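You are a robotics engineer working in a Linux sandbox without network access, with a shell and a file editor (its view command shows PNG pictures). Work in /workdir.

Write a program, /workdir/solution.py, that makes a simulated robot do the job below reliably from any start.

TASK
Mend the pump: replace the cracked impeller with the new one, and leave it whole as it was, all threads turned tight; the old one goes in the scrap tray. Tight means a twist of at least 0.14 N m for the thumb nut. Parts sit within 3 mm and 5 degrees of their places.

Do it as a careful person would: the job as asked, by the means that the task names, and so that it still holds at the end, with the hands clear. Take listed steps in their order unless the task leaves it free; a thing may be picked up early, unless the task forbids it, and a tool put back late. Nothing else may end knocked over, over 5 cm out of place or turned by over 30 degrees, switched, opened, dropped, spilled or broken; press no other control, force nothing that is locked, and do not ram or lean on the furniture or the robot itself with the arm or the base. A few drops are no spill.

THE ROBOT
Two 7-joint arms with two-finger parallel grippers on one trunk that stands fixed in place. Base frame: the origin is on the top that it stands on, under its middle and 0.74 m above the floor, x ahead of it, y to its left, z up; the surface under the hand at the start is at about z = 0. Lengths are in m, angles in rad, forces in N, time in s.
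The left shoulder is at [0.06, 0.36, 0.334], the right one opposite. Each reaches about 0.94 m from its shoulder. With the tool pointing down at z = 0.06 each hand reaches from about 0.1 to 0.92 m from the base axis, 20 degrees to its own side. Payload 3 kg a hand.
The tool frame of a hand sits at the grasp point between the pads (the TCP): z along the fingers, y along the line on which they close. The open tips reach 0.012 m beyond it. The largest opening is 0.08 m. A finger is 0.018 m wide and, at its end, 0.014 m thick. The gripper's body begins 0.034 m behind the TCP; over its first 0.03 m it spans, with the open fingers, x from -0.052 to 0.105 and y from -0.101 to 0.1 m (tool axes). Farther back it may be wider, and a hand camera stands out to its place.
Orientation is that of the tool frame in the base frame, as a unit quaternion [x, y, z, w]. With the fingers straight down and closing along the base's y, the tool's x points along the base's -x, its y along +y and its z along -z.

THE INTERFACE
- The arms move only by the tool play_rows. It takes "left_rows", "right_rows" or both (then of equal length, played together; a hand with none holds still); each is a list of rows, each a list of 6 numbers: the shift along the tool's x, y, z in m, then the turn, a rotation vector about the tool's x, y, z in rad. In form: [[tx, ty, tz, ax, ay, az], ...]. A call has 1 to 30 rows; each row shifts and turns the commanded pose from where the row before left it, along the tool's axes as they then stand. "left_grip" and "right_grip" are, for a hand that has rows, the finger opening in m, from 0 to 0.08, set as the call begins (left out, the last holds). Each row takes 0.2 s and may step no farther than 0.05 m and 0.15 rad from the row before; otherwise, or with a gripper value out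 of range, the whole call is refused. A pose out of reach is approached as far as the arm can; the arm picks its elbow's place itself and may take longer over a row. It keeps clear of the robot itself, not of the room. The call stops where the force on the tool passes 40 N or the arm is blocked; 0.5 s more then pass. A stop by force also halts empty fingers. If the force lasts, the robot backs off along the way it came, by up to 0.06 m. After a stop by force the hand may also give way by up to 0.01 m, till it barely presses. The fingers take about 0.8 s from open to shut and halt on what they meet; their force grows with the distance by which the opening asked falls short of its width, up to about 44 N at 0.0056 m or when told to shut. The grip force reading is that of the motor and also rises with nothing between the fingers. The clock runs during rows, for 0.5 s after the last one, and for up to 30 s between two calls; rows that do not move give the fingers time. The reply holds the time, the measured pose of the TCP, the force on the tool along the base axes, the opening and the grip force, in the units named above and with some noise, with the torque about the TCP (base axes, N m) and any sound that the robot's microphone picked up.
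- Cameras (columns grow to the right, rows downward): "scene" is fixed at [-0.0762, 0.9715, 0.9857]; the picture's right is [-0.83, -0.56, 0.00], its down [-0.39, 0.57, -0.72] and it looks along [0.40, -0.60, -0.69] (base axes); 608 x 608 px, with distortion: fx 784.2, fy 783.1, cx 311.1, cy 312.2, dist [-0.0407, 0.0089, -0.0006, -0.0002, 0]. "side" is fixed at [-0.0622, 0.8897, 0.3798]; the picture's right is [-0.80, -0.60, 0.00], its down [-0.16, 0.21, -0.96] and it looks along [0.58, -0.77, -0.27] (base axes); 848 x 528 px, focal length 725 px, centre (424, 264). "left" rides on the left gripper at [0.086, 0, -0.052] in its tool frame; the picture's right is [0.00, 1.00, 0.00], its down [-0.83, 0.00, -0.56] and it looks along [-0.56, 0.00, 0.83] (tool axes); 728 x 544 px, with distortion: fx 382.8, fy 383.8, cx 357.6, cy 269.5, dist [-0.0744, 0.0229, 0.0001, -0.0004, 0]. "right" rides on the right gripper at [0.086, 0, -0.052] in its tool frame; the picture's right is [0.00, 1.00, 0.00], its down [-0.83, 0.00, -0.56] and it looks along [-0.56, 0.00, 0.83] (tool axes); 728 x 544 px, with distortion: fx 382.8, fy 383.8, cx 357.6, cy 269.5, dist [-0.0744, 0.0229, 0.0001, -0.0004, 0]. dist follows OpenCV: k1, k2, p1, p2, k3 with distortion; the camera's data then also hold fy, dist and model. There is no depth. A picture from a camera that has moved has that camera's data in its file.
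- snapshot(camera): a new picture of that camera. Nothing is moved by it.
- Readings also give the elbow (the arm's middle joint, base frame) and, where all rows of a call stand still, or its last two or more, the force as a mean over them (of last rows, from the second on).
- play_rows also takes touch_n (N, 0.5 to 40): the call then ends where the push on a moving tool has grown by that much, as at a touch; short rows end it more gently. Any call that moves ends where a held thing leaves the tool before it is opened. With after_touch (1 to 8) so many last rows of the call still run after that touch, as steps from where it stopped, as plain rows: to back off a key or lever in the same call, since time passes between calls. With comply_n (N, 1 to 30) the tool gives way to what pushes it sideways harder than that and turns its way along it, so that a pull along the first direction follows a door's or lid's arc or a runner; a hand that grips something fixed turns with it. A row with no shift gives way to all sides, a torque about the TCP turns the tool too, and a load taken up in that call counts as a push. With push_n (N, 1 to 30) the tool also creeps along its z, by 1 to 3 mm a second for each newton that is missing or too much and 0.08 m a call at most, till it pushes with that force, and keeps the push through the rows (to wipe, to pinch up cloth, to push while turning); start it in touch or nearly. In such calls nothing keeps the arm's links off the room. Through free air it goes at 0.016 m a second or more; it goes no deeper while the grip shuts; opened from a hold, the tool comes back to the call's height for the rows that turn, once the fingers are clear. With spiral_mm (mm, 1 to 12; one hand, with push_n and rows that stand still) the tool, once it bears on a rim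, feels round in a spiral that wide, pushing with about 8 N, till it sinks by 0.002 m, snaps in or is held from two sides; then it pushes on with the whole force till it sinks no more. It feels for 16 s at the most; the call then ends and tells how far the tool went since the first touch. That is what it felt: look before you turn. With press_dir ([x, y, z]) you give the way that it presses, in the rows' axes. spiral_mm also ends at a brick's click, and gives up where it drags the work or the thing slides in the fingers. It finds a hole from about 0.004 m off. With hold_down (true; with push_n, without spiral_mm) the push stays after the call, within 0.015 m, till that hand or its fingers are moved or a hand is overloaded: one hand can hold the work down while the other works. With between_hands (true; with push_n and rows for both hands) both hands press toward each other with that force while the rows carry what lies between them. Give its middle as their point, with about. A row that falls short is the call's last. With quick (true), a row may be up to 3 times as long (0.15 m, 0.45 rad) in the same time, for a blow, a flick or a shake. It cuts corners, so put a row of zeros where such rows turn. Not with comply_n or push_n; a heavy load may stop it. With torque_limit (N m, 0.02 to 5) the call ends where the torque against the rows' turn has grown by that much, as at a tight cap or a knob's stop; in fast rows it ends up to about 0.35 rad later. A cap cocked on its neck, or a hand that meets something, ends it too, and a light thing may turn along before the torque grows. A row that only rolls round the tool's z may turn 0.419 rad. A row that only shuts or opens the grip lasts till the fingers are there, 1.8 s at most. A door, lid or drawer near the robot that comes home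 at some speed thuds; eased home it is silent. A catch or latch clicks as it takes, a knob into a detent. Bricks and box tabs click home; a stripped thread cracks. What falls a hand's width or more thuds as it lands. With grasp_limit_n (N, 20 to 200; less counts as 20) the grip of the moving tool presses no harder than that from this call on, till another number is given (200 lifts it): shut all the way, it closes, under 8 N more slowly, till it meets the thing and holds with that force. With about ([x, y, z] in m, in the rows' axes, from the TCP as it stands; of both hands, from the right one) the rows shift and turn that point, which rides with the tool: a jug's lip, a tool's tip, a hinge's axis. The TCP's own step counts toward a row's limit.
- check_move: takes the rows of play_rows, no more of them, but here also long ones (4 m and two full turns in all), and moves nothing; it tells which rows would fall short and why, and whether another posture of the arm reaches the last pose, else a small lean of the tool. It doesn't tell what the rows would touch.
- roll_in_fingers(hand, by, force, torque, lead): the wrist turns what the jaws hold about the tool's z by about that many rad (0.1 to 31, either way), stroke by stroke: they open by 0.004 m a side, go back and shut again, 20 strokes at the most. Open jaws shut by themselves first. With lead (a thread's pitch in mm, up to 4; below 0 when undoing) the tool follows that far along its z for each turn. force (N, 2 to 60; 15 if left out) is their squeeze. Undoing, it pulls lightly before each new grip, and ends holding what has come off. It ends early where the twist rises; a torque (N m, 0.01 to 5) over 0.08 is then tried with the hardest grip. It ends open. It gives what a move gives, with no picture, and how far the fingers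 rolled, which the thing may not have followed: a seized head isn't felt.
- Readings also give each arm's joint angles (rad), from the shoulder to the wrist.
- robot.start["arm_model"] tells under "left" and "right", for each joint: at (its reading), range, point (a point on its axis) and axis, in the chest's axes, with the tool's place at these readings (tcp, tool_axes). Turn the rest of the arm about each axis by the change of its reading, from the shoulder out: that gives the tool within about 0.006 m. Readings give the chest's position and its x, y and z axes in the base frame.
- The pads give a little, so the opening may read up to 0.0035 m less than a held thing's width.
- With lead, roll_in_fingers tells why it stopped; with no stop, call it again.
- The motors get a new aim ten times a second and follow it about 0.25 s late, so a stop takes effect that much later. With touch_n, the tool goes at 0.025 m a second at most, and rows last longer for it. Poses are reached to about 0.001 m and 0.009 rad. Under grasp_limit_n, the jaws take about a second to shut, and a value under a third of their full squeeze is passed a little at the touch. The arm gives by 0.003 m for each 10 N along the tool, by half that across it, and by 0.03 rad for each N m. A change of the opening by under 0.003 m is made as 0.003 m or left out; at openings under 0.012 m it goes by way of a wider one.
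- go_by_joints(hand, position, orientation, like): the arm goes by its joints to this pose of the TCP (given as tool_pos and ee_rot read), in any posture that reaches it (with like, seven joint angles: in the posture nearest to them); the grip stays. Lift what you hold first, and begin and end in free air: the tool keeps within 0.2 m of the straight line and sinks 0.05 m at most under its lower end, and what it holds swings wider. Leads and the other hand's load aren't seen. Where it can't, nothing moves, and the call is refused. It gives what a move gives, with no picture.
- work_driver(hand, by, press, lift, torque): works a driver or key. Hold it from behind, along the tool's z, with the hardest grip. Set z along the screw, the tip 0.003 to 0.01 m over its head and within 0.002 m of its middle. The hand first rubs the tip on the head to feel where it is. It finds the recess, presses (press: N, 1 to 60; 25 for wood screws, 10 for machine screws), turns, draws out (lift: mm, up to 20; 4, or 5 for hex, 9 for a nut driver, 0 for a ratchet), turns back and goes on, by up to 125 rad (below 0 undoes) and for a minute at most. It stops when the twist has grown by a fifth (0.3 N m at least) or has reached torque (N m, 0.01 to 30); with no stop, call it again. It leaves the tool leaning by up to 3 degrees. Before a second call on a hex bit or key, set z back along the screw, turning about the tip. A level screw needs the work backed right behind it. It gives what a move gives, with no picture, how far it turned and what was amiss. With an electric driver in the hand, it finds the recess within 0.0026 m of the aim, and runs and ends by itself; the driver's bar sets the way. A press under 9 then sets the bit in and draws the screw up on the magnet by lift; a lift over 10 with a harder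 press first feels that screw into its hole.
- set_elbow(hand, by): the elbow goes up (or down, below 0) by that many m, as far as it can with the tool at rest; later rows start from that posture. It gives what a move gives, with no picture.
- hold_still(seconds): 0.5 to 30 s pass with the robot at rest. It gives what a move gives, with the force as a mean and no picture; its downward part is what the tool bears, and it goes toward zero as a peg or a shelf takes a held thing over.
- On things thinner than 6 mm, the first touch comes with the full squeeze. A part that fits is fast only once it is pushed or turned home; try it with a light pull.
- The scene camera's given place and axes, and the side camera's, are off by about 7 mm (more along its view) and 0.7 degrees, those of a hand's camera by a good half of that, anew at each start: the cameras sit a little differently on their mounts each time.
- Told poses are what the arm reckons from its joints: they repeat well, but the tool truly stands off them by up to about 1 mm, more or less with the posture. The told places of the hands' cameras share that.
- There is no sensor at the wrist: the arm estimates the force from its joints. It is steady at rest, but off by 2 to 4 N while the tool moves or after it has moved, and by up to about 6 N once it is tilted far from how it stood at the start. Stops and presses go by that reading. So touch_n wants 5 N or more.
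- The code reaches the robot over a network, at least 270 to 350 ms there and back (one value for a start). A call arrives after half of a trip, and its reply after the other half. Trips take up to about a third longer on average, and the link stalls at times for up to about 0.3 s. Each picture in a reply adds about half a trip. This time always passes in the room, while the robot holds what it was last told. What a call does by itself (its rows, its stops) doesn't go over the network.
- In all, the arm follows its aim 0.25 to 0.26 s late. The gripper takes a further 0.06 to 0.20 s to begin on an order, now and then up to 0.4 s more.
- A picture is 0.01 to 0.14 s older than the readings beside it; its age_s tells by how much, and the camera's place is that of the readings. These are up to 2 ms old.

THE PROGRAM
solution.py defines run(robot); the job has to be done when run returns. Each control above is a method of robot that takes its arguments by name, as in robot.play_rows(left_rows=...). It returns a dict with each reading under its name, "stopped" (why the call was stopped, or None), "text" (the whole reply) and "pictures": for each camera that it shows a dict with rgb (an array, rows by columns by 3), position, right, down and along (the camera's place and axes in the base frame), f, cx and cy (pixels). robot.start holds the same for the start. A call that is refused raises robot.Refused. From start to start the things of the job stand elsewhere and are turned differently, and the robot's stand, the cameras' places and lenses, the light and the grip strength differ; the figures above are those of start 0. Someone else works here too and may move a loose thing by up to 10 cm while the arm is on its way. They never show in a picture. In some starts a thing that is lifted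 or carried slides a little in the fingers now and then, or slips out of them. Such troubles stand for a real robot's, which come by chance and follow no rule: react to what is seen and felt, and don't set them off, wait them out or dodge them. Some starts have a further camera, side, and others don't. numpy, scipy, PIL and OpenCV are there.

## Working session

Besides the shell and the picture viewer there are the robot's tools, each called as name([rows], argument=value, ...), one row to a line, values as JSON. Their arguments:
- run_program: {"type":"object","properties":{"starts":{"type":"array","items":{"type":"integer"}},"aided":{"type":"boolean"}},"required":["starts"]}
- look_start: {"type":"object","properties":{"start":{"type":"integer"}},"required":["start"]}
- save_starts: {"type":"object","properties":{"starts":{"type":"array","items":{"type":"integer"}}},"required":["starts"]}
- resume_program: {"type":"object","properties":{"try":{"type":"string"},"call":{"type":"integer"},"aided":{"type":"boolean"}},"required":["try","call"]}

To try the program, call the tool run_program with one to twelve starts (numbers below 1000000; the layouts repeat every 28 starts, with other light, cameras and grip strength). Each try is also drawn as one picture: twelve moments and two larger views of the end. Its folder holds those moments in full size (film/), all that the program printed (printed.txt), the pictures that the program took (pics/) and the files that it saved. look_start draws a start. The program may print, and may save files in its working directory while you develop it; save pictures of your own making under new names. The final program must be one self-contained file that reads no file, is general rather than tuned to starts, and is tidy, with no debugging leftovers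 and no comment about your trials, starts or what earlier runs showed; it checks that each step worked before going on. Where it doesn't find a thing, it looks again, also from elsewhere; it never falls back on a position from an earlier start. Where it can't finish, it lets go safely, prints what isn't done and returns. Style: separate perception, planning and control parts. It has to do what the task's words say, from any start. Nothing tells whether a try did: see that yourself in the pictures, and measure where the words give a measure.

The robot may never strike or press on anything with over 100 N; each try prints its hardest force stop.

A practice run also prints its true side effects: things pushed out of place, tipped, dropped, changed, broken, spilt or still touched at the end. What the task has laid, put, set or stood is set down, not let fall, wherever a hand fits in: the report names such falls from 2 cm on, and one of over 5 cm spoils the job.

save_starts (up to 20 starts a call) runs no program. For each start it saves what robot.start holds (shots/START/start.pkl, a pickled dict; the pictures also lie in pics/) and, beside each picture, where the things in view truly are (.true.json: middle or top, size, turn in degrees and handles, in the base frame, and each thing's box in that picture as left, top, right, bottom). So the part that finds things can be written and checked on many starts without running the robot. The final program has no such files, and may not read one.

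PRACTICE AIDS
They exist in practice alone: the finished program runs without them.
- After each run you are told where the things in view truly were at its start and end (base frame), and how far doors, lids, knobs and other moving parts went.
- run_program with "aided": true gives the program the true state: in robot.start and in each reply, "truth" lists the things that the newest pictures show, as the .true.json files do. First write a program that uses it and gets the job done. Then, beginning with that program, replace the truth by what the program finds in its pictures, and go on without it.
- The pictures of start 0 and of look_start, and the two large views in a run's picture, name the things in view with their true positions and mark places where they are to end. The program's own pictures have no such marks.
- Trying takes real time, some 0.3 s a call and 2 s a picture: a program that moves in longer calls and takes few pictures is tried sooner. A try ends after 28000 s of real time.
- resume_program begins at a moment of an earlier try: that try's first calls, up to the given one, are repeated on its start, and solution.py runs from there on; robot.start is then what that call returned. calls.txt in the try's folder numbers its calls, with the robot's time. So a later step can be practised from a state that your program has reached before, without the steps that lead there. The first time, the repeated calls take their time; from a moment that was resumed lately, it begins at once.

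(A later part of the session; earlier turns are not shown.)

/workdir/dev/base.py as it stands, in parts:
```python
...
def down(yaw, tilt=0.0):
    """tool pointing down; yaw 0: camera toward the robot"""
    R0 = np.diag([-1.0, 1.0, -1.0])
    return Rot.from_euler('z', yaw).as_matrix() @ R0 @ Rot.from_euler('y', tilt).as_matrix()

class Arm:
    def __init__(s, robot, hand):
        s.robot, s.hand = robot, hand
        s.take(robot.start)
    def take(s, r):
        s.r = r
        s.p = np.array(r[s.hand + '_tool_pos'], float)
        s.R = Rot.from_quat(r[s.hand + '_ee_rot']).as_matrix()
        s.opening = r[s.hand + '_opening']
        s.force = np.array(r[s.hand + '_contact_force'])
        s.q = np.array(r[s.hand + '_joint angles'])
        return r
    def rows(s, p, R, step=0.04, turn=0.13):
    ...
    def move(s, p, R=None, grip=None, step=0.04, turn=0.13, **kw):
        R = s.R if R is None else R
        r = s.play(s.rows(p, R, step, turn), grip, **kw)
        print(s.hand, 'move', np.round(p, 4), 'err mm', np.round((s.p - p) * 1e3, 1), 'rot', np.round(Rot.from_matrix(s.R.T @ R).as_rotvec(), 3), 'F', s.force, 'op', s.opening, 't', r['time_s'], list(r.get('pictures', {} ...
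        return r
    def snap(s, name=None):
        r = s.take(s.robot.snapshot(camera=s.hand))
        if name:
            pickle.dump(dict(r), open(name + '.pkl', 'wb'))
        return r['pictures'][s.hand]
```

```bash
cd /workdir; python3 - <<'E'
s=open('dev/base.py').read()
s=s.replace("""        r = s.take(s.robot.snapshot(camera=s.hand))
        if name:
            pickle.dump(dict(r), open(name + '.pkl', 'wb'))
""","""        r = s.robot.snapshot(camera=s.hand)
        if name:
            pickle.dump(dict(r, p=s.p, R=s.R, opening=s.opening), open(name + '.pkl', 'wb'))
""")
open('dev/base.py','w').write(s)
E
cat dev/base.py > solution.py; cat >> solution.py <<'E'

def run(robot):
    L = Arm(robot, 'left'); Rr = Arm(robot, 'right')
    Rr.move([0.4, -0.3, 0.32], down(0))
    r = L.move([0.38, 0.08, 0.24], down(0, 0.35))
    r = robot.snapshot(camera='left'); print(r['text'], list(r))
    L.move([0.284, 0.13, 0.20], down(0)); L.snap('p1')
    L.move([0.31, 0.13, 0.14], down(0)); L.snap('p2')
    L.move([0.284, 0.11, 0.14], down(-1.57)); L.snap('p3')
    L.move([0.23, 0.13, 0.16], down(0, -0.59)); L.snap('p4')
    L.move([0.35, 0.39, 0.2], down(0)); 
    L.move([0.36, 0.39, 0.05], down(0)); r = L.snap('i1')
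E
```

```text
(no output)
```

run_program(starts=[0], aided=true)

```text
start 0: the program ran to its end; ended at 19 s after 14 calls; force stops 0; side effects: none; picture: runs/004_start0/film.png
truly, at the start (base frame, m): pump jig middle [0.284, 0.13, 0.047], turned -134.0 degrees; pump housing middle [0.285, 0.118, 0.081], turned -134.0 degrees; new impeller middle [0.351, 0.391, 0.015], turned -109.0 degrees; thumb nut middle [0.317, 0.098, 0.091], turned -134.0 degrees; thumb nut middle [0.295, 0.175, 0.091], turned -134.0 degrees; thumb nut middle [0.24, 0.118, 0.091], turned -134.0 degrees; scrap top [0.343, -0.191, 0.004], turned -61.0 degrees; pump leaflet middle [0.565, 0.075, 0.133], turned -90.0 degrees; spares tray middle [0.349, 0.355, 0.01], turned -109.0 degrees; yellow t-shirt middle [0.325, 0.614, 0.035], its own corners (two of the hem, then the upper outer ends) [[0.33, 0.694, 0.002], [0.348, 0.618, 0.001], [0.227, 0.597, 0.001], [0.398, 0.674, 0.003]], the middle of its top edge [0.272, 0.522, 0.002], 17% lying open; scrap tray middle [0.343, -0.191, 0.01], turned -61.0 degrees
truly, at the end (base frame, m): pump jig middle [0.284, 0.13, 0.047], turned -134.0 degrees; pump housing middle [0.285, 0.118, 0.081], turned -134.0 degrees; new impeller middle [0.351, 0.391, 0.015], turned -109.0 degrees; thumb nut middle [0.317, 0.098, 0.091], turned -134.0 degrees; thumb nut middle [0.295, 0.175, 0.091], turned -134.0 degrees; thumb nut middle [0.24, 0.118, 0.091], turned -134.0 degrees; scrap top [0.343, -0.191, 0.004], turned -61.0 degrees; spares tray middle [0.349, 0.355, 0.01], turned -109.0 degrees; pump leaflet middle [0.565, 0.075, 0.133], turned -90.0 degrees; scrap tray middle [0.343, -0.191, 0.01], turned -61.0 degrees
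right move [ 0.4  -0.3   0.32] err mm [-0.8 -0.8  0.3] rot [0.004 0.    0.   ] F [ 0.7  2.2 -0.9] op 0.0799 t 2.3 []
left move [0.38 0.08 0.24] err mm [-0.4 -0.3 -0.1] rot [-0.    -0.002  0.002] F [-0.5  1.  -0.2] op 0.0799 t 5.5 []
taken ['stopped', 'text', 'taken', 'truth', 'pictures']
left move [0.284 0.13  0.2  ] err mm [ 0.   0.6 -0.4] rot [-0.006  0.006 -0.004] F [ 1.3  0.8 -0.9] op 0.0799 t 7.3 []
left move [0.31 0.13 0.14] err mm [ 0.9  0.7 -0.1] rot [ 0.008 -0.006  0.006] F [0.2 0.7 0.5] op 0.0799 t 9.0 []
left move [0.284 0.11  0.14 ] err mm [-1.  -0.8  0.3] rot [ 0.004  0.001 -0.006] F [ 0.2  1.8 -0.9] op 0.0799 t 13.0 []
left move [0.23 0.13 0.16] err mm [ 25.6  -9.6 -10.2] rot [-0.212 -0.213 -0.691] F [-0.2  1.9 -3. ] op 0.0799 t 16.1 []
left move [0.35 0.39 0.2 ] err mm [ -92.9 -268.6  -50. ] rot [ 0.     0.351 -0.719] F [ 0.2  1.6 -2. ] op 0.0799 t 17.6 []
left move [0.36 0.39 0.05] err mm [-100.6 -265.2   98.5] rot [-0.002  0.336 -0.712] F [ 0.5  0.6 -0.5] op 0.0799 t 18.6 []
```

```bash
cd /workdir; ls runs/004_start0 runs/004_start0/*/; cat runs/004_start0/calls.txt | cut -c1-250; python3 -c "
from PIL import Image
import glob
fs=sorted(glob.glob('runs/004_start0/pics/*left.png'))
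print(fs)
W=Image.new('RGB',(728*2,544*2))
for i,f in enumerate(fs[1:5]):
    im=Image.open(f)
    if i==0: im=im.rotate(180)
    W.paste(im,((i%2)*728,(i//2)*544))
W.save('pics/a.png')
"
```

```text
runs/004_start0:
calls.txt
film
film.png
i1.pkl
p1.pkl
p2.pkl
p3.pkl
p4.pkl
pics
printed.txt
solution.py

runs/004_start0/film/:
00_0s.png
01_0s.png
02_5s.png
03_5s.png
04_5s.png
05_13s.png
06_13s.png
07_19s.png
08_19s.png
09_19s.png
10_19s.png
11_19s.png

runs/004_start0/pics/:
000_left.json
000_left.png
000_right.json
000_right.png
000_scene.json
000_scene.png
000_side.json
000_side.png
004_left.json
004_left.png
006_left.json
006_left.png
008_left.json
008_left.png
011_left.json
011_left.png
013_left.json
013_left.png
017_left.json
017_left.png
1 2.3 s play_rows
2 5.5 s play_rows
3 5.8 s snapshot
4 7.3 s play_rows
5 7.6 s snapshot
6 9.0 s play_rows
7 9.4 s snapshot
8 13.0 s play_rows
9 13.3 s snapshot
10 16.1 s play_rows
11 16.4 s snapshot
12 17.6 s play_rows
13 18.6 s play_rows
14 18.9 s snapshot
['runs/004_start0/pics/000_left.png', 'runs/004_start0/pics/004_left.png', 'runs/004_start0/pics/006_left.png', 'runs/004_start0/pics/008_left.png', 'runs/004_start0/pics/011_left.png', 'runs/004_start0/pics/013_left.png', 'runs/004_start0/pics/017_left.png']
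```

View /workdir/pics/a.png

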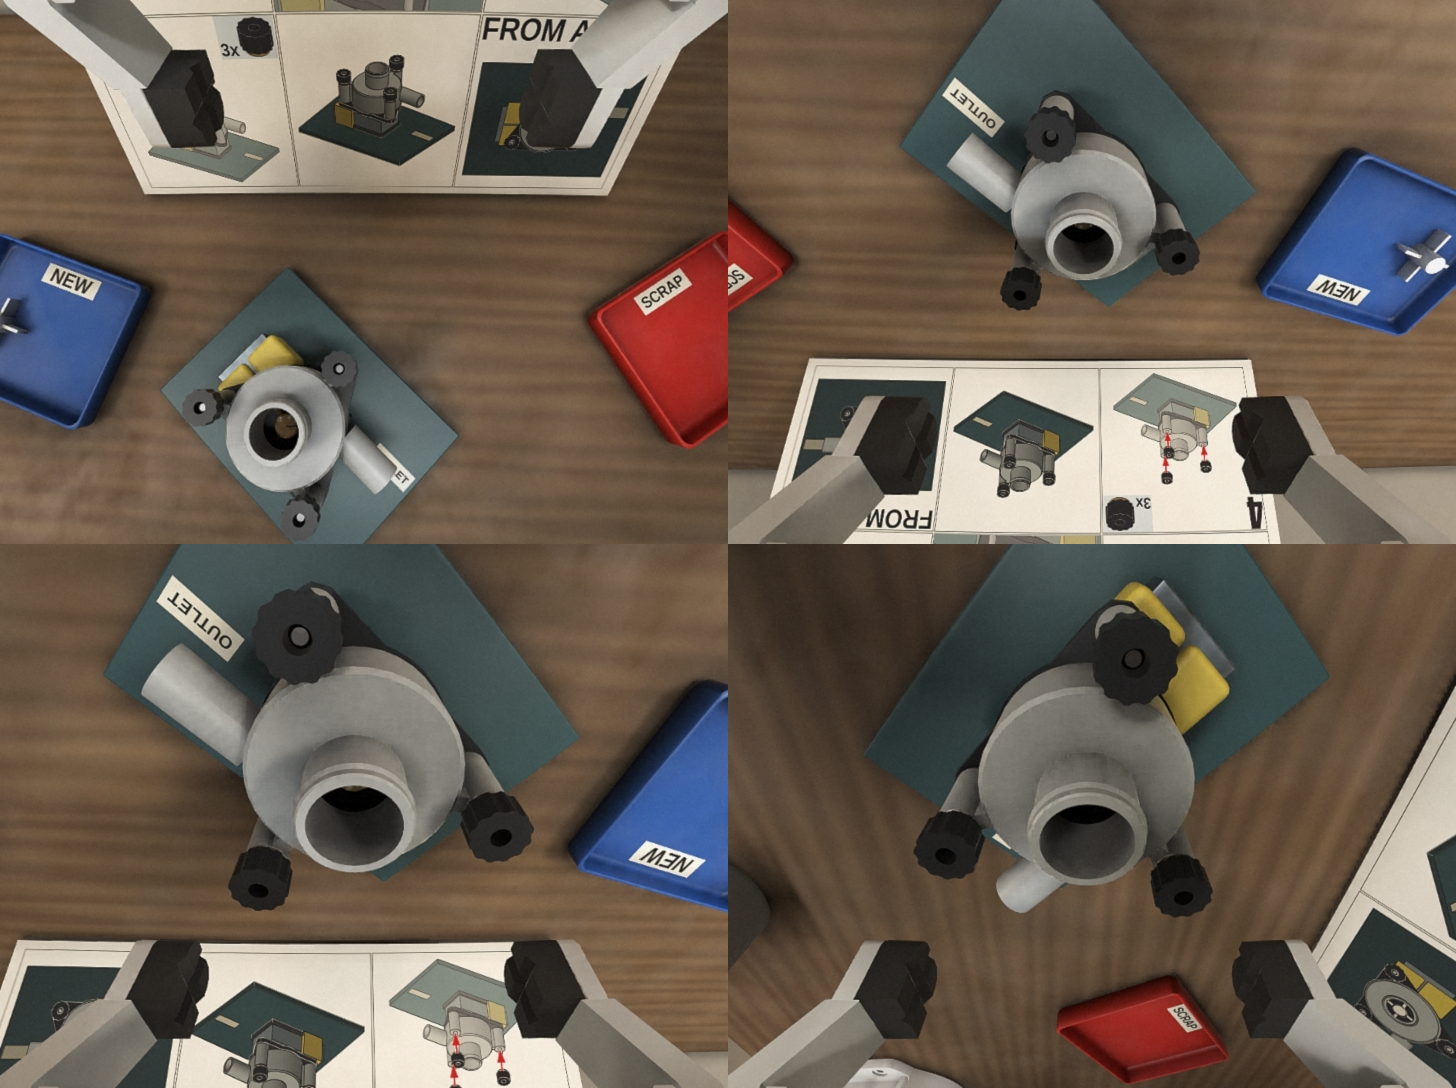

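View /workdir/runs/004_start0/film.png

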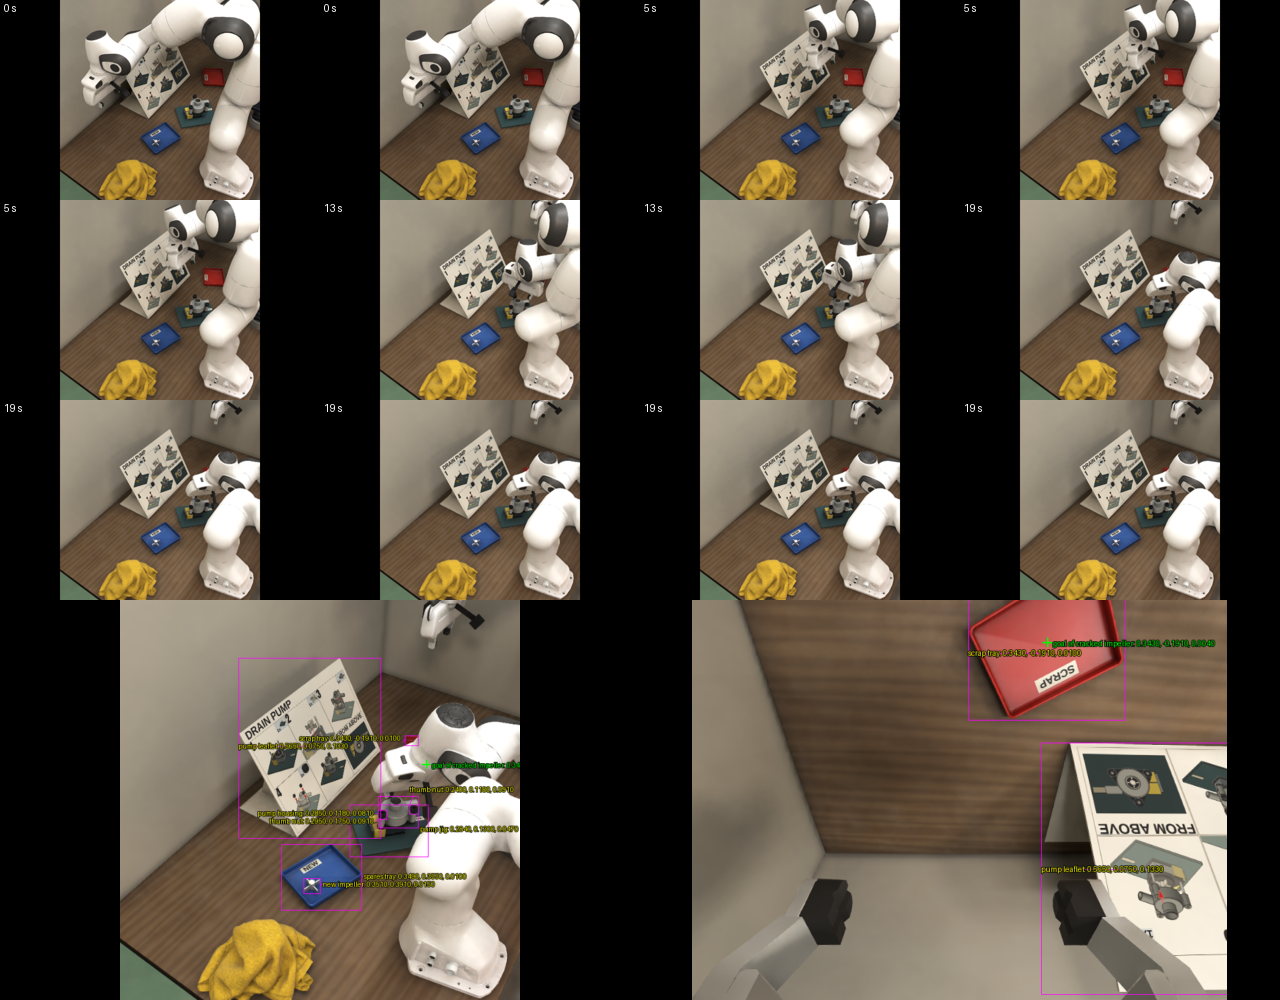

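```bash
cd /workdir; python3 - <<'E'
s=open('dev/base.py').read()
s=s.replace("""list(r.get('pictures', {})))
""","""s.q.round(2))
        if np.linalg.norm(s.p - p) > 0.003: print('   ', extra(r))
""")
s=s.replace("class Arm:","""def extra(r):
    return ' | '.join(l for l in r['text'].split('\\n') if not l.startswith(('left_', 'right_', 'chest', 'time_s', 'truth')))

class Arm:""")
open('dev/base.py','w').write(s)
E
cat dev/base.py > solution.py; cat >> solution.py <<'E'

def run(robot):
    L = Arm(robot, 'left'); Rr = Arm(robot, 'right')
    Rr.move([0.40, 0.075, 0.28], down(0, -0.15)); Rr.snap()
    Rr.move([0.45, 0.075, 0.2], down(0, -0.3)); Rr.snap()
    Rr.move([0.4, -0.3, 0.32], down(0))
    L.move([0.38, 0.39, 0.2], down(0)); 
    L.move([0.38, 0.39, 0.05], down(0)); L.snap('i1')
    L.move([0.385, 0.39, 0.04], down(0, 0.3)); L.snap('i1')
    L.move([0.38, 0.39, 0.1], down(0))
    for p in ([0.278, 0.419, 0.03], [0.24, 0.36, 0.03], [0.214, 0.11, 0.13], [0.2,0.36,0.05]):
        r = robot.check_move(left_rows=L.rows(p, down(0))); print(r)
    L.move([0.30, 0.41, 0.06], down(0))
    L.move([0.278, 0.419, 0.05], down(0))
    L.move([0.25, 0.40, 0.05], down(0))
    L.move([0.25, 0.40, 0.15], down(0))
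    L.move([0.38, 0.39, 0.15], down(0))
    L.move([0.32, 0.15, 0.2], down(0))
    L.move([0.214, 0.11, 0.14], down(0))
    L.move([0.187, 0.147, 0.14], down(0))
E
```

```text
(no output)
```

run_program(starts=[0])

```text
start 0: the program ran to its end; ended at 28 s after 23 calls; force stops 0; side effects: none; picture: runs/005_start0/film.png
truly, at the start (base frame, m): pump jig middle [0.284, 0.13, 0.047], turned -134.0 degrees; pump housing middle [0.285, 0.118, 0.081], turned -134.0 degrees; new impeller middle [0.351, 0.391, 0.015], turned -109.0 degrees; thumb nut middle [0.317, 0.098, 0.091], turned -134.0 degrees; thumb nut middle [0.295, 0.175, 0.091], turned -134.0 degrees; thumb nut middle [0.24, 0.118, 0.091], turned -134.0 degrees; scrap top [0.343, -0.191, 0.004], turned -61.0 degrees; pump leaflet middle [0.565, 0.075, 0.133], turned -90.0 degrees; spares tray middle [0.349, 0.355, 0.01], turned -109.0 degrees; yellow t-shirt middle [0.325, 0.614, 0.035], its own corners (two of the hem, then the upper outer ends) [[0.33, 0.694, 0.002], [0.348, 0.618, 0.001], [0.227, 0.597, 0.001], [0.398, 0.674, 0.003]], the middle of its top edge [0.272, 0.522, 0.002], 17% lying open; scrap tray middle [0.343, -0.191, 0.01], turned -61.0 degrees
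truly, at the end (base frame, m): pump jig middle [0.284, 0.13, 0.047], turned -134.0 degrees; pump housing middle [0.285, 0.118, 0.081], turned -134.0 degrees; new impeller middle [0.351, 0.391, 0.015], turned -109.0 degrees; thumb nut middle [0.317, 0.098, 0.091], turned -134.0 degrees; thumb nut middle [0.295, 0.175, 0.091], turned -134.0 degrees; thumb nut middle [0.24, 0.118, 0.091], turned -134.0 degrees; scrap top [0.343, -0.191, 0.004], turned -61.0 degrees; spares tray middle [0.349, 0.355, 0.01], turned -109.0 degrees; yellow t-shirt middle [0.325, 0.614, 0.035], its own corners (two of the hem, then the upper outer ends) [[0.33, 0.694, 0.002], [0.348, 0.618, 0.001], [0.227, 0.597, 0.001], [0.398, 0.674, 0.003]], the middle of its top edge [0.272, 0.522, 0.002], 17% lying open; scrap tray middle [0.343, -0.191, 0.01], turned -61.0 degrees; pump leaflet middle [0.565, 0.075, 0.133], turned -90.0 degrees
out of reach, approached as far as the arm can: row 1 (row 1: joint 4 at its end (1 is at the shoulder); short by 0.032 m and 0.017 rad) | left joints allow a turn about the tool's z of: [2.269, -3.316] | hardest press of base, trunk or arm so far: 57 N | stops so far: 1
left move [0.25 0.4  0.15] err mm [  26.5   17.8 -100.5] rot [ 0.01   0.    -0.004] F [0.  1.5 0.5] op 0.0799 t 23.9 [-1.87 -0.23  2.09  3.03  1.58  0.19 -1.36]
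    left hand out of reach, approached as far as the arm can: row 1 (row 1: joint 4 at its end (1 is at the shoulder); short by 0.035 m and 0.0 rad) | left joints allow a turn about the tool's z of: [2.269, -3.316] | hardest press of base, trunk or arm so far: 57 N | stops so far: 1
left move [0.38 0.39 0.15] err mm [-99.3  26.8 -98.6] rot [ 0.002  0.004 -0.004] F [0.4 1.5 0.2] op 0.0799 t 25.0 [-1.72 -0.28  1.95  3.03  1.57  0.26 -1.32]
    left hand out of reach, approached as far as the arm can: row 1 (row 1: joint 4 at its end (1 is at the shoulder); short by 0.032 m and 0.0 rad) | left joints allow a turn about the tool's z of: [2.269, -3.316] | hardest press of base, trunk or arm so far: 57 N | stops so far: 1
left move [0.32 0.15 0.2 ] err mm [ -38.1  265.3 -148.4] rot [ 0.002  0.004 -0.002] F [0.1 1.7 0.3] op 0.0799 t 26.0 [-1.68 -0.31  1.92  3.03  1.58  0.29 -1.31]
    left hand out of reach, approached as far as the arm can: row 1 (row 1: joint 4 at its end (1 is at the shoulder); short by 0.037 m and 0.0 rad) | left joints allow a turn about the tool's z of: [2.269, -3.316] | hardest press of base, trunk or arm so far: 57 N | stops so far: 1
left move [0.214 0.11  0.14 ] err mm [ 67.4 302.1 -88.6] rot [ 0.002  0.004 -0.002] F [ 0.3  1.6 -0.2] op 0.0799 t 27.0 [-1.69 -0.29  1.94  3.03  1.57  0.26 -1.31]
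    left hand out of reach, approached as far as the arm can: row 1 (row 1: joint 4 at its end (1 is at the shoulder); short by 0.034 m and 0.0 rad) | left joints allow a turn about the tool's z of: [2.269, -3.316] | hardest press of base, trunk or arm so far: 57 N | stops so far: 1
left move [0.187 0.147 0.14 ] err mm [ 94.1 262.4 -88.7] rot [ 0.002  0.004 -0.002] F [ 0.   1.9 -0.3] op 0.0799 t 28.0 [-1.73 -0.26  1.98  3.03  1.57  0.23 -1.3 ]
    left hand out of reach, approached as far as the arm can: row 1 (row 1: joint 4 at its end (1 is at the shoulder); short by 0.035 m and 0.0 rad) | left joints allow a turn about the tool's z of: [2.269, -3.316] | hardest press of base, trunk or arm so far: 57 N | stops so far: 1
```

```bash
cd /workdir; head -22 runs/005_start0/printed.txt | cut -c1-700;  python3 -c "
from PIL import Image
import glob
fs=sorted(glob.glob('runs/005_start0/pics/*.png'))[4:]
print(fs)
W=Image.new('RGB',(728*2,544*2))
for i,f in enumerate(fs[:4]):
    im=Image.open(f).rotate(180)
    W.paste(im,((i%2)*728,(i//2)*544))
W.save('pics/a.png')
"
```

```text
right move [0.4   0.075 0.28 ] err mm [-0.5  0.3 -0.3] rot [ 0.002  0.002 -0.004] F [ 0.1  0.2 -0.3] op 0.0799 t 1.5 [ 0.72  0.03  0.22  2.2  -0.18  0.83  1.05]
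right move [0.45  0.075 0.2  ] err mm [0.  0.  0.4] rot [ 0.001 -0.003  0.004] F [-0.1  1.4 -0.5] op 0.0799 t 3.6 [ 0.72  0.22  0.14  2.2  -0.48  0.58  1.24]
STOP stopped in row 10 (right hand): the arm was blocked (forearm on something outside); the commanded pose is now the measured one
right move [ 0.4  -0.3   0.32] err mm [ 3.8 23.1 -8.3] rot [0.006 0.03  0.002] F [-0.5  1.2 -0.9] op 0.0799 t 8.1 [ 0.4  -0.62 -0.16  2.71 -0.11  1.01  0.33]
    right joints allow a turn about the tool's z of: [2.443, -4.712] | the right forearm leant on something, up to 59 N | hardest press of base, trunk or arm so far: 57 N | stops so far: 1 | stopped in row 10 (right hand): the arm was blocked (forearm on something outside); the commanded pose is now the measured one
left move [0.38 0.39 0.2 ] err mm [-0.2 -0.3 -0.3] rot [0.    0.002 0.004] F [-1.2  0.2 -1.3] op 0.0799 t 9.9 [-0.15 -0.48  0.06  2.94  0.05  0.68 -0.12]
left move [0.38 0.39 0.05] err mm [0.2 0.  0.1] rot [-0.002 -0.002 -0.006] F [-0.6  0.9 -1.1] op 0.0799 t 11.7 [-0.18  0.14  0.05  2.93 -0.09  0.07 -0.04]
left move [0.385 0.39  0.04 ] err mm [ 0.  -0.6  0.6] rot [ 0.001 -0.001  0.004] F [-0.7  0.3 -0.7] op 0.0799 t 13.6 [-0.15  0.22  0.06  2.73 -0.09  0.5  -0.01]
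left move [0.38 0.39 0.1 ] err mm [-0.3  1.3 -0.4] rot [-0.002  0.006 -0.004] F [-0.5  2.1 -2.1] op 0.0799 t 15.5 [-0.16 -0.09  0.07  2.97  0.03  0.26 -0.13]
{'stopped': None, 'text': 'every row is in reach', 'every row is in reach': '', 'pictures': {}}
{'stopped': None, 'text': "left hand would fall short: row 4 (row 4: the arm would meet the robot's body; short by 0.036 m and 0.0 rad; no clear posture reaches the last pose from here; it does with the tool turned by [-0.367, 0.367, 0.0] rad about the base axes)", 'left hand would fall short': "row 4 (row 4: the arm would meet the robot's body; short by 0.036 m and 0.0 rad; no clear posture reaches the last pose from here; it does with the tool turned by [-0.367, 0.367, 0.0] rad about the base axes)", 'pictures': {}}
{'stopped': None, 'text': 'every row is in reach', 'every row is in reach': '', 'pictures': {}}
{'stopped': None, 'text': 'left hand would fall short: row 3, 4, 5 (row 3: joint 4 at its end (1 is at the shoulder); short by 0.039 m and 0.0 rad; no clear posture reaches the last pose from here)', 'left hand would fall short': 'row 3, 4, 5 (row 3: joint 4 at its end (1 is at the shoulder); short by 0.039 m and 0.0 rad; no clear posture reaches the last pose from here)', 'pictures': {}}
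left move [0.3  0.41 0.06] err mm [-0.4 -0.7 -0.1] rot [-0.004  0.     0.004] F [ 0.8 -1.  -0.4] op 0.0799 t 20.6 [-1.47 -0.47  1.76  3.01  1.51  0.47 -1.18]
left move [0.278 0.419 0.05 ] err mm [ 1.2 -0.2  0.6] rot [ 0.004 -0.008 -0.006] F [-0.3  0.1 -0.2] op 0.0799 t 21.6 [-1.63 -0.38  1.89  3.03  1.59  0.36 -1.32]
left move [0.25 0.4  0.05] err mm [26.5 17.9 -0.5] rot [ 0.006 -0.008 -0.004] F [ 0.   1.4 -0.1] op 0.0799 t 22.9 [-1.87 -0.22  2.08  3.04  1.54  0.19 -1.33]
    left hand out of reach, approached as far as the arm can: row 1 (row 1: joint 4 at its end (1 is at the shoulder); short by 0.032 m and 0.017 rad) | left joints allow a turn about the tool's z of: [2.269, -3.316] | hardest press of base, trunk or arm so far: 57 N | stops so far: 1
left move [0.25 0.4  0.15] err mm [  26.5   17.8 -100.5] rot [ 0.01   0.    -0.004] F [0.  1.5 0.5] op 0.0799 t 23.9 [-1.87 -0.23  2.09  3.03  1.58  0.19 -1.36]
    left hand out of reach, approached as far as the arm can: row 1 (row 1: joint 4 at its end (1 is at the shoulder); short by 0.035 m and 0.0 rad) | left joints allow a turn about the tool's z of: [2.269, -3.316] | hardest press of base, trunk or arm so far: 57 N | stops so far: 1
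left move [0.38 0.39 0.15] err mm [-99.3  26.8 -98.6] rot [ 0.002  0.004 -0.004] F [0.4 1.5 0.2] op 0.0799 t 25.0 [-1.72 -0.28  1.95  3.03  1.57  0.26 -1.32]
    left hand out of reach, approached as far as the arm can: row 1 (row 1: joint 4 at its end (1 is at the shoulder); short by 0.032 m and 0.0 rad) | left joints allow a turn about the tool's z of: [2.269, -3.316] | hardest press of base, trunk or arm so far: 57 N | stops so far: 1
left move [0.32 0.15 0.2 ] err mm [ -38.1  265.3 -148.4] rot [ 0.002  0.004 -0.002] F [0.1 1.7 0.3] op 0.0799 t 26.0 [-1.68 -0.31  1.92  3.03  1.58  0.29 -1.31]
['runs/005_start0/pics/002_right.png', 'runs/005_start0/pics/004_right.png', 'runs/005_start0/pics/009_left.png', 'runs/005_start0/pics/012_left.png']
```

View /workdir/pics/a.png

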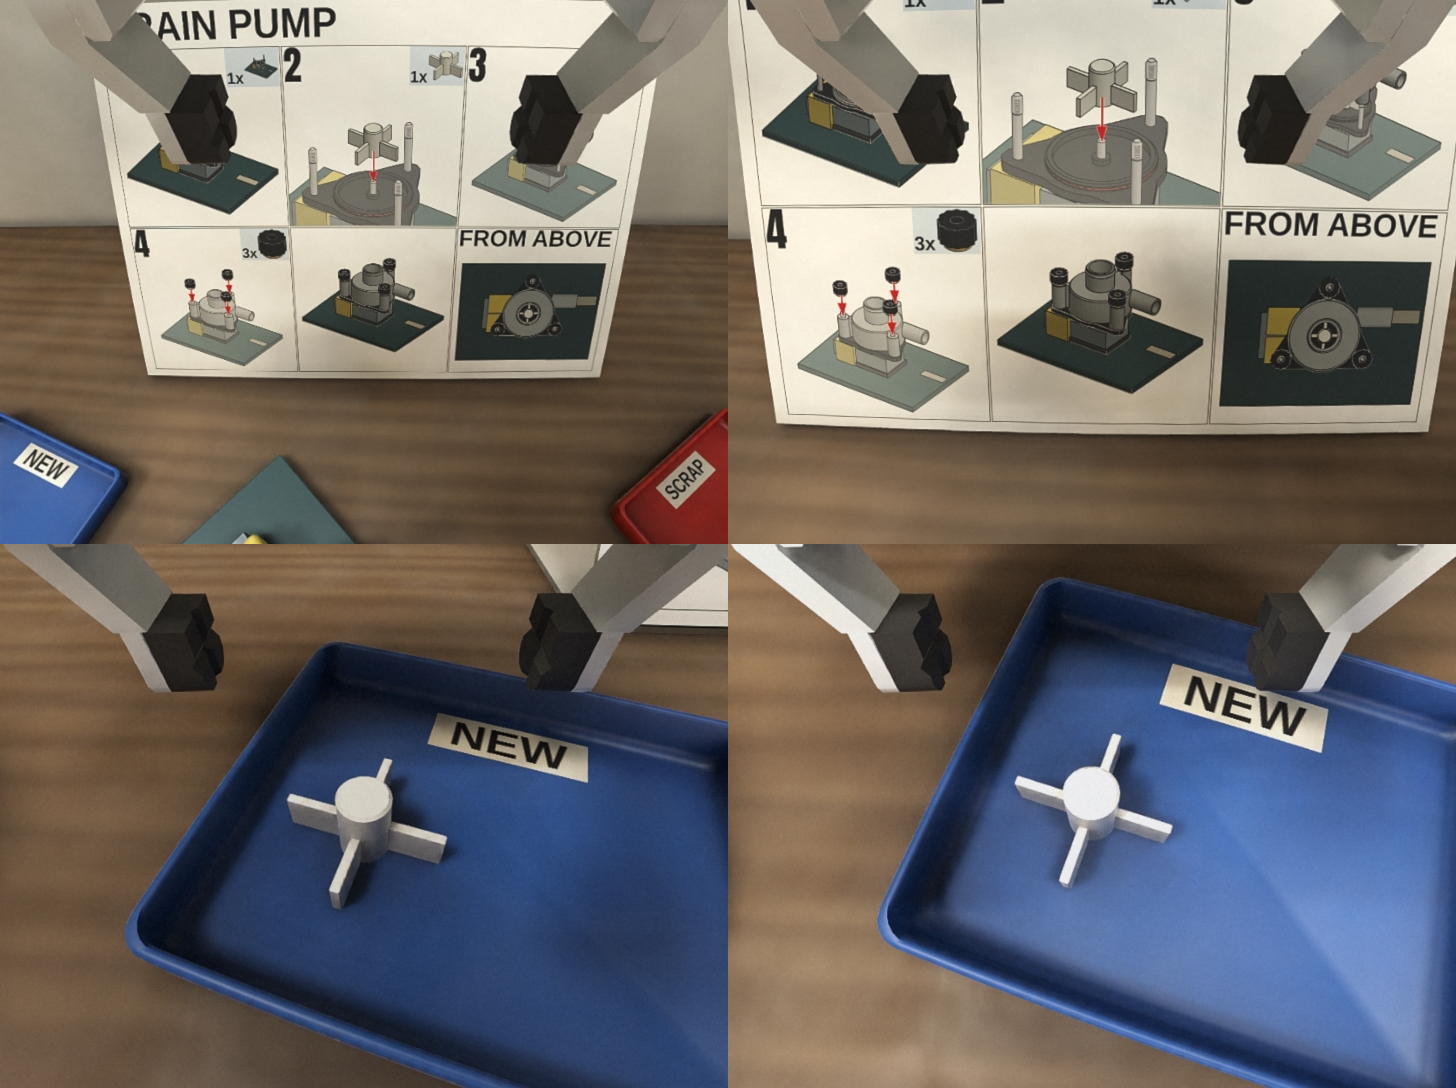

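```bash
cd /workdir; cat dev/base.py > solution.py; cat >> solution.py <<'E'

def run(robot):
    L = Arm(robot, 'left'); Rr = Arm(robot, 'right')
    L.move([0.45, 0.35, 0.40], down(0))
    L.move([0.45, 0.35, 0.40], down(-1.57)) ;
    L.move([0.45, 0.3, 0.45], down(-1.57, -0.9)); L.snap()
    L.move([0.45, 0.3, 0.5], down(-2.2, -1.0)); L.snap()
    L.move([0.45, 0.35, 0.40], down(-1.57))
    Rr.move([0.45, -0.2, 0.40], down(1.57))
    Rr.move([0.45, -0.2, 0.45], down(1.9, -0.9)); Rr.snap()
    robot.snapshot(camera='side')
E
```

```text
(no output)
```

run_program(starts=[0])

```text
start 0: the program ran to its end; ended at 20 s after 11 calls; force stops 0; side effects: none; picture: runs/006_start0/film.png
truly, at the start (base frame, m): pump jig middle [0.284, 0.13, 0.047], turned -134.0 degrees; pump housing middle [0.285, 0.118, 0.081], turned -134.0 degrees; new impeller middle [0.351, 0.391, 0.015], turned -109.0 degrees; thumb nut middle [0.317, 0.098, 0.091], turned -134.0 degrees; thumb nut middle [0.295, 0.175, 0.091], turned -134.0 degrees; thumb nut middle [0.24, 0.118, 0.091], turned -134.0 degrees; scrap top [0.343, -0.191, 0.004], turned -61.0 degrees; pump leaflet middle [0.565, 0.075, 0.133], turned -90.0 degrees; spares tray middle [0.349, 0.355, 0.01], turned -109.0 degrees; yellow t-shirt middle [0.325, 0.614, 0.035], its own corners (two of the hem, then the upper outer ends) [[0.33, 0.694, 0.002], [0.348, 0.618, 0.001], [0.227, 0.597, 0.001], [0.398, 0.674, 0.003]], the middle of its top edge [0.272, 0.522, 0.002], 17% lying open; scrap tray middle [0.343, -0.191, 0.01], turned -61.0 degrees
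truly, at the end (base frame, m): pump jig middle [0.284, 0.13, 0.047], turned -134.0 degrees; pump housing middle [0.285, 0.118, 0.081], turned -134.0 degrees; new impeller middle [0.351, 0.391, 0.015], turned -109.0 degrees; thumb nut middle [0.317, 0.098, 0.091], turned -134.0 degrees; thumb nut middle [0.295, 0.175, 0.091], turned -134.0 degrees; thumb nut middle [0.24, 0.118, 0.091], turned -134.0 degrees; scrap top [0.343, -0.191, 0.004], turned -61.0 degrees; spares tray middle [0.349, 0.355, 0.01], turned -109.0 degrees; scrap tray middle [0.343, -0.191, 0.01], turned -61.0 degrees; pump leaflet middle [0.565, 0.075, 0.133], turned -90.0 degrees
left move [0.45 0.35 0.4 ] err mm [-0.3  0.2 -0.1] rot [0.    0.002 0.002] F [ 0.2  1.7 -0.5] op 0.0799 t 1.7 [-0.12 -0.54  0.12  2.42  0.06  1.25 -0.03]
left move [0.45 0.35 0.4 ] err mm [ 0.2  0.  -0.1] rot [-0.004  0.001 -0.008] F [-1.3 -1.  -1.4] op 0.0799 t 5.2 [ 0.2  -0.53 -0.15  2.41 -0.08  1.26 -1.48]
left move [0.45 0.3  0.45] err mm [ 0.1  0.  -0.4] rot [ 0.008 -0.005  0.003] F [ 2.   0.2 -0.6] op 0.0799 t 7.4 [ 0.39 -0.57 -0.51  2.41  0.64  1.34 -1.8 ]
left move [0.45 0.3  0.5 ] err mm [-0.3  0.3  0.1] rot [-0.003 -0.001 -0.004] F [-0.3  0.9  0. ] op 0.0799 t 9.6 [ 0.62 -0.2  -0.76  1.93  0.63  2.02 -2.2 ]
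left move [0.45 0.35 0.4 ] err mm [ 0.2 -0.4 -0.3] rot [ 0.003  0.006 -0.001] F [-0.6  2.  -1.9] op 0.0799 t 12.8 [ 0.32 -0.55 -0.25  2.42 -0.13  1.26 -1.42]
right move [ 0.45 -0.2   0.4 ] err mm [-0.4 -0.3 -0.3] rot [ 0.003 -0.     0.001] F [ 0.4  2.7 -1.9] op 0.0799 t 16.2 [ 0.59 -0.44 -0.18  2.33 -0.08  1.24 -1.12]
STOP stopped in row 5 (right hand): the arm was blocked (forearm on something outside); the commanded pose is now the measured one
right move [ 0.45 -0.2   0.45] err mm [  0.6   0.1 -31.6] rot [-0.09  -0.561 -0.188] F [ 1.   0.5 -1.6] op 0.0799 t 18.7 [ 0.58 -0.47 -0.28  2.34  0.22  1.23 -1.44]
    right joints allow a turn about the tool's z of: [3.665, -3.142] | the right forearm leant on something, up to 40 N | hardest press of base, trunk or arm so far: 34 N | stops so far: 1 | stopped in row 5 (right hand): the arm was blocked (forearm on something outside); the commanded pose is now the measured one
```

```bash
cd /workdir; cat > dev/mont.py <<'E'
import sys,glob
from PIL import Image
run=sorted(glob.glob('runs/*'))[-1] if sys.argv[1]=='last' else glob.glob(f'runs/{sys.argv[1]}*')[0]
fs=[f for f in sorted(glob.glob(run+'/pics/*.png')) if '/000_' not in f]
idx=eval(sys.argv[2]) if len(sys.argv)>2 else range(len(fs))
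sc=float(sys.argv[3]) if len(sys.argv)>3 else 1
nc=int(sys.argv[4]) if len(sys.argv)>4 else 2
fs=[fs[i] for i in idx]
print(run,[f.split('/')[-1] for f in fs])
w,h=int(728*sc),int(544*sc)
W=Image.new('RGB',(w*min(nc,len(fs)),h*((len(fs)+nc-1)//nc)))
for i,f in enumerate(fs):
    im=Image.open(f)
    if 'left' in f or 'right' in f: im=im.rotate(180)
    im.thumbnail((w,h))
    W.paste(im,((i%nc)*w,(i//nc)*h))
W.save('pics/a.png')
E
python3 dev/mont.py last "range(4)" 0.8
```

```text
runs/006_start0 ['005_left.png', '007_left.png', '013_right.png', '014_side.png']
```

View /workdir/pics/a.png

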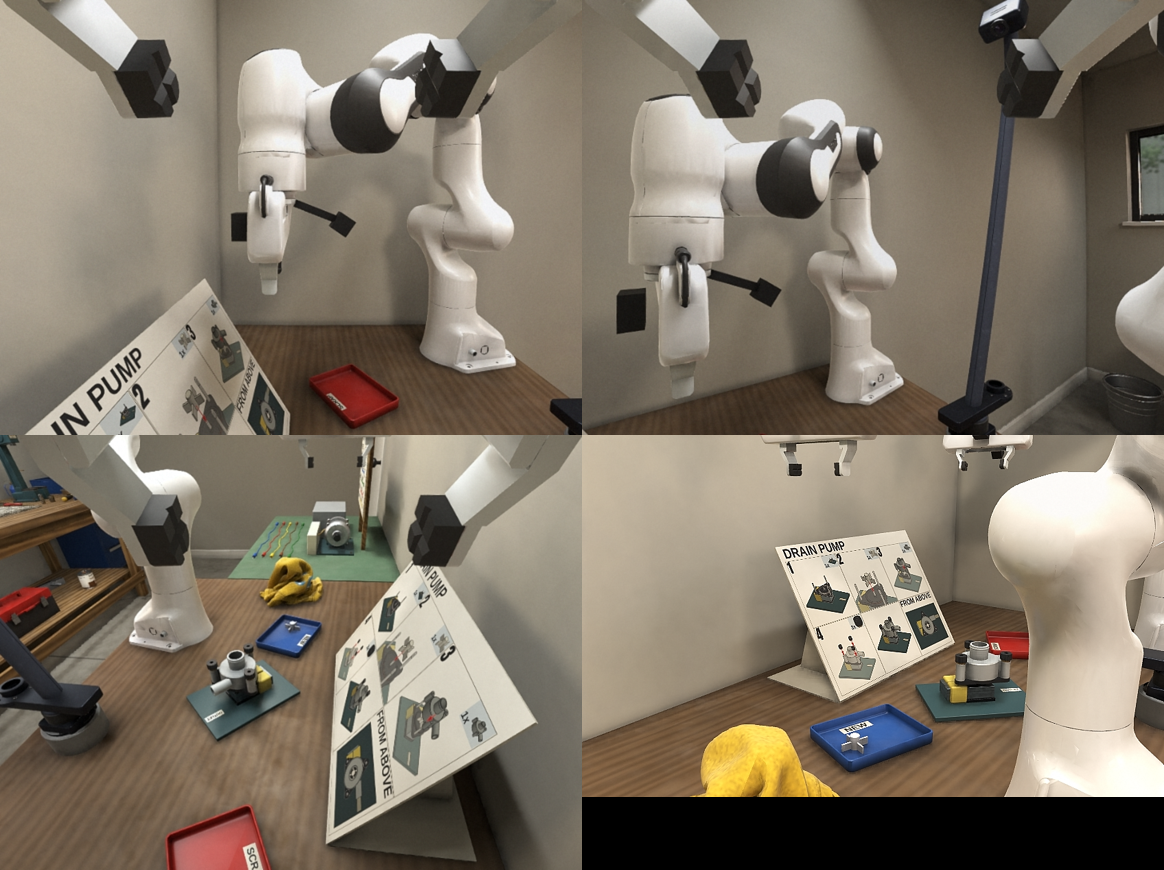

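```bash
cd /workdir; cat dev/base.py > solution.py; cat >> solution.py <<'E'

def show(A, r):
    A.take(r)
    print('  ->', A.p, A.q.round(2), 'F', A.force, 'M', r[A.hand+'_moment'], 'op', A.opening, r[A.hand+'_grasp_force'], 't', r['time_s'], extra(r))

def run(robot):
    L = Arm(robot, 'left'); Rr = Arm(robot, 'right')
    c = np.array([0.284, 0.13, 0])
    for k, yaw in enumerate([-1.2, 0, 1.2, 2.4]):
        Rr.move(c + [0.03*np.cos(yaw), 0.03*np.sin(yaw), 0.14], down(yaw)); Rr.snap(f'v{k}')
    n = np.array([0.317, 0.098, 0.098])
    Rr.move(n + [0, 0, 0.03], down(0.6), grip=0.03); Rr.snap('n0')
    Rr.move(n, down(0.6), step=0.01); Rr.snap('n1')
    r = robot.roll_in_fingers(hand='right', by=-6.28, lead=-1.0, force=30, torque=0.5); show(Rr, r)
    Rr.snap('n2')
    print([t for t in robot.snapshot(camera='right')['truth'] if t['name']=='thumb nut'])
    r = robot.roll_in_fingers(hand='right', by=-31, lead=-1.0, force=15); show(Rr, r)
    Rr.snap('n3')
    print([t for t in robot.snapshot(camera='right')['truth'] if t['name']=='thumb nut'])
E
```

```text
(no output)
```

run_program(starts=[0], aided=true)

```text
start 0: the program ran to its end; ended at 62 s after 18 calls; force stops 1, the hardest at 40 N; side effects: none; picture: runs/007_start0/film.png
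truly, at the start (base frame, m): pump jig middle [0.284, 0.13, 0.047], turned -134.0 degrees; pump housing middle [0.285, 0.118, 0.081], turned -134.0 degrees; new impeller middle [0.351, 0.391, 0.015], turned -109.0 degrees; thumb nut middle [0.317, 0.098, 0.091], turned -134.0 degrees; thumb nut middle [0.295, 0.175, 0.091], turned -134.0 degrees; thumb nut middle [0.24, 0.118, 0.091], turned -134.0 degrees; scrap top [0.343, -0.191, 0.004], turned -61.0 degrees; pump leaflet middle [0.565, 0.075, 0.133], turned -90.0 degrees; spares tray middle [0.349, 0.355, 0.01], turned -109.0 degrees; yellow t-shirt middle [0.325, 0.614, 0.035], its own corners (two of the hem, then the upper outer ends) [[0.33, 0.694, 0.002], [0.348, 0.618, 0.001], [0.227, 0.597, 0.001], [0.398, 0.674, 0.003]], the middle of its top edge [0.272, 0.522, 0.002], 17% lying open; scrap tray middle [0.343, -0.191, 0.01], turned -61.0 degrees
truly, at the end (base frame, m): pump jig middle [0.3, 0.15, 0.047], turned -136.0 degrees; pump housing middle [0.301, 0.138, 0.081], turned -136.0 degrees; new impeller middle [0.351, 0.391, 0.015], turned -109.0 degrees; thumb nut middle [0.332, 0.117, 0.092], turned 114.0 degrees; thumb nut middle [0.313, 0.194, 0.091], turned -136.0 degrees; thumb nut middle [0.255, 0.139, 0.091], turned -136.0 degrees; scrap top [0.343, -0.191, 0.004], turned -61.0 degrees; pump leaflet middle [0.565, 0.075, 0.133], turned -90.0 degrees; spares tray middle [0.349, 0.355, 0.01], turned -109.0 degrees; scrap tray middle [0.343, -0.191, 0.01], turned -61.0 degrees; yellow t-shirt middle [0.325, 0.614, 0.035], its own corners (two of the hem, then the upper outer ends) [[0.33, 0.694, 0.002], [0.348, 0.618, 0.001], [0.227, 0.597, 0.001], [0.398, 0.674, 0.003]], the middle of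 its top edge [0.272, 0.522, 0.002], 17% lying open
right move [0.2949 0.102  0.14  ] err mm [0.7 0.1 0.5] rot [ 0.     0.    -0.005] F [ 0.9  0.6 -0.7] op 0.0799 t 3.1 [ 1.81  0.3  -0.69  2.33  0.33  0.61  2.07]
right move [0.314 0.13  0.14 ] err mm [-1.1  0.4 -1.3] rot [-0.002 -0.002  0.006] F [-0.8  0.7 -1. ] op 0.0799 t 6.4 [ 1.56  0.34 -0.46  2.21  0.26  0.64  0.91]
right move [0.2949 0.158  0.14  ] err mm [-0.3 -0.1 -0.3] rot [ 0.     0.    -0.002] F [ 1.9  0.6 -0.1] op 0.0799 t 9.8 [ 1.4   0.35 -0.26  2.15  0.15  0.65 -0.16]
right move [0.2619 0.1503 0.14  ] err mm [ 0.   0.  -0.2] rot [-0.008 -0.003  0.003] F [ 0.9  2.  -0.8] op 0.0799 t 13.2 [ 1.22  0.3  -0.03  2.23  0.    0.61 -1.21]
right move [0.317 0.098 0.128] err mm [ 0.3  0.1 -0.1] rot [ 0.002 -0.008 -0.01 ] F [-1.6  0.8 -1.8] op 0.03 t 17.3 [ 1.43  0.29 -0.36  2.31  0.2   0.58  0.33]
right move [0.317 0.098 0.098] err mm [ 0.1 -0.8  3.1] rot [ 0.011 -0.001  0.009] F [-1.5 -3.3 11.4] op 0.0292 t 19.1 [ 1.4   0.35 -0.32  2.31  0.24  0.51  0.27]
    right joints allow a turn about the tool's z of: [2.269, -4.712]
  -> [0.3105 0.0943 0.1136] [ 0.59  0.33  0.46  2.32 -0.24  0.56 -2.55] F [-1.8 -2.2  2.1] M [0.16, 0.05, 0.12] op 0.0799 0.1 t 53.2 stops so far: 1, the hardest at 40 N | stopped: the force on the tool passed its limit at 40 N (the readings are from after the stop); the commanded pose is now the measured one | fingers rolled: -4.363 | strokes: 2
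[{'name': 'thumb nut', 'centre': [0.332, 0.117, 0.092], 'size': [0.02, 0.019, 0.014], 'yaw': 114.0, 'tilt': 0, 'foot_top_z': [0.085, 0.099]}, {'name': 'thumb nut', 'centre': [0.313, 0.194, 0.091], 'size': [0.02, 0.019, 0.014], 'yaw': -136.0, 'tilt': 0, 'foot_top_z': [0.084, 0.098]}, {'name': 'thumb nut', 'centre': [0.255, 0.139, 0.091], 'size': [0.02, 0.019, 0.014], 'yaw': -136.0, 'tilt': 0, 'foot_top_z': [0.084, 0.098]}]
  -> [0.3108 0.0942 0.1134] [ 0.59  0.33  0.46  2.32 -0.25  0.56 -2.54] F [0.4 0.7 1.3] M [-0.01, -0.04, 0.02] op 0.0007 0.1 t 60.6 stops so far: 1, the hardest at 40 N | fingers rolled: 0.0 | strokes: 0 | stopped: the jaws are shut, and hold nothing
[{'name': 'thumb nut', 'centre': [0.332, 0.117, 0.092], 'size': [0.02, 0.019, 0.014], 'yaw': 114.0, 'tilt': 0, 'foot_top_z': [0.085, 0.099]}, {'name': 'thumb nut', 'centre': [0.313, 0.194, 0.091], 'size': [0.02, 0.019, 0.014], 'yaw': -136.0, 'tilt': 0, 'foot_top_z': [0.084, 0.098]}, {'name': 'thumb nut', 'centre': [0.255, 0.139, 0.091], 'size': [0.02, 0.019, 0.014], 'yaw': -136.0, 'tilt': 0, 'foot_top_z': [0.084, 0.098]}]
```

```bash
cd /workdir; python3 dev/mont.py last "[2,4,5,6]" 1
```

```text
runs/007_start0 ['007_right.png', '012_right.png', '015_right.png', '018_right.png']
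```

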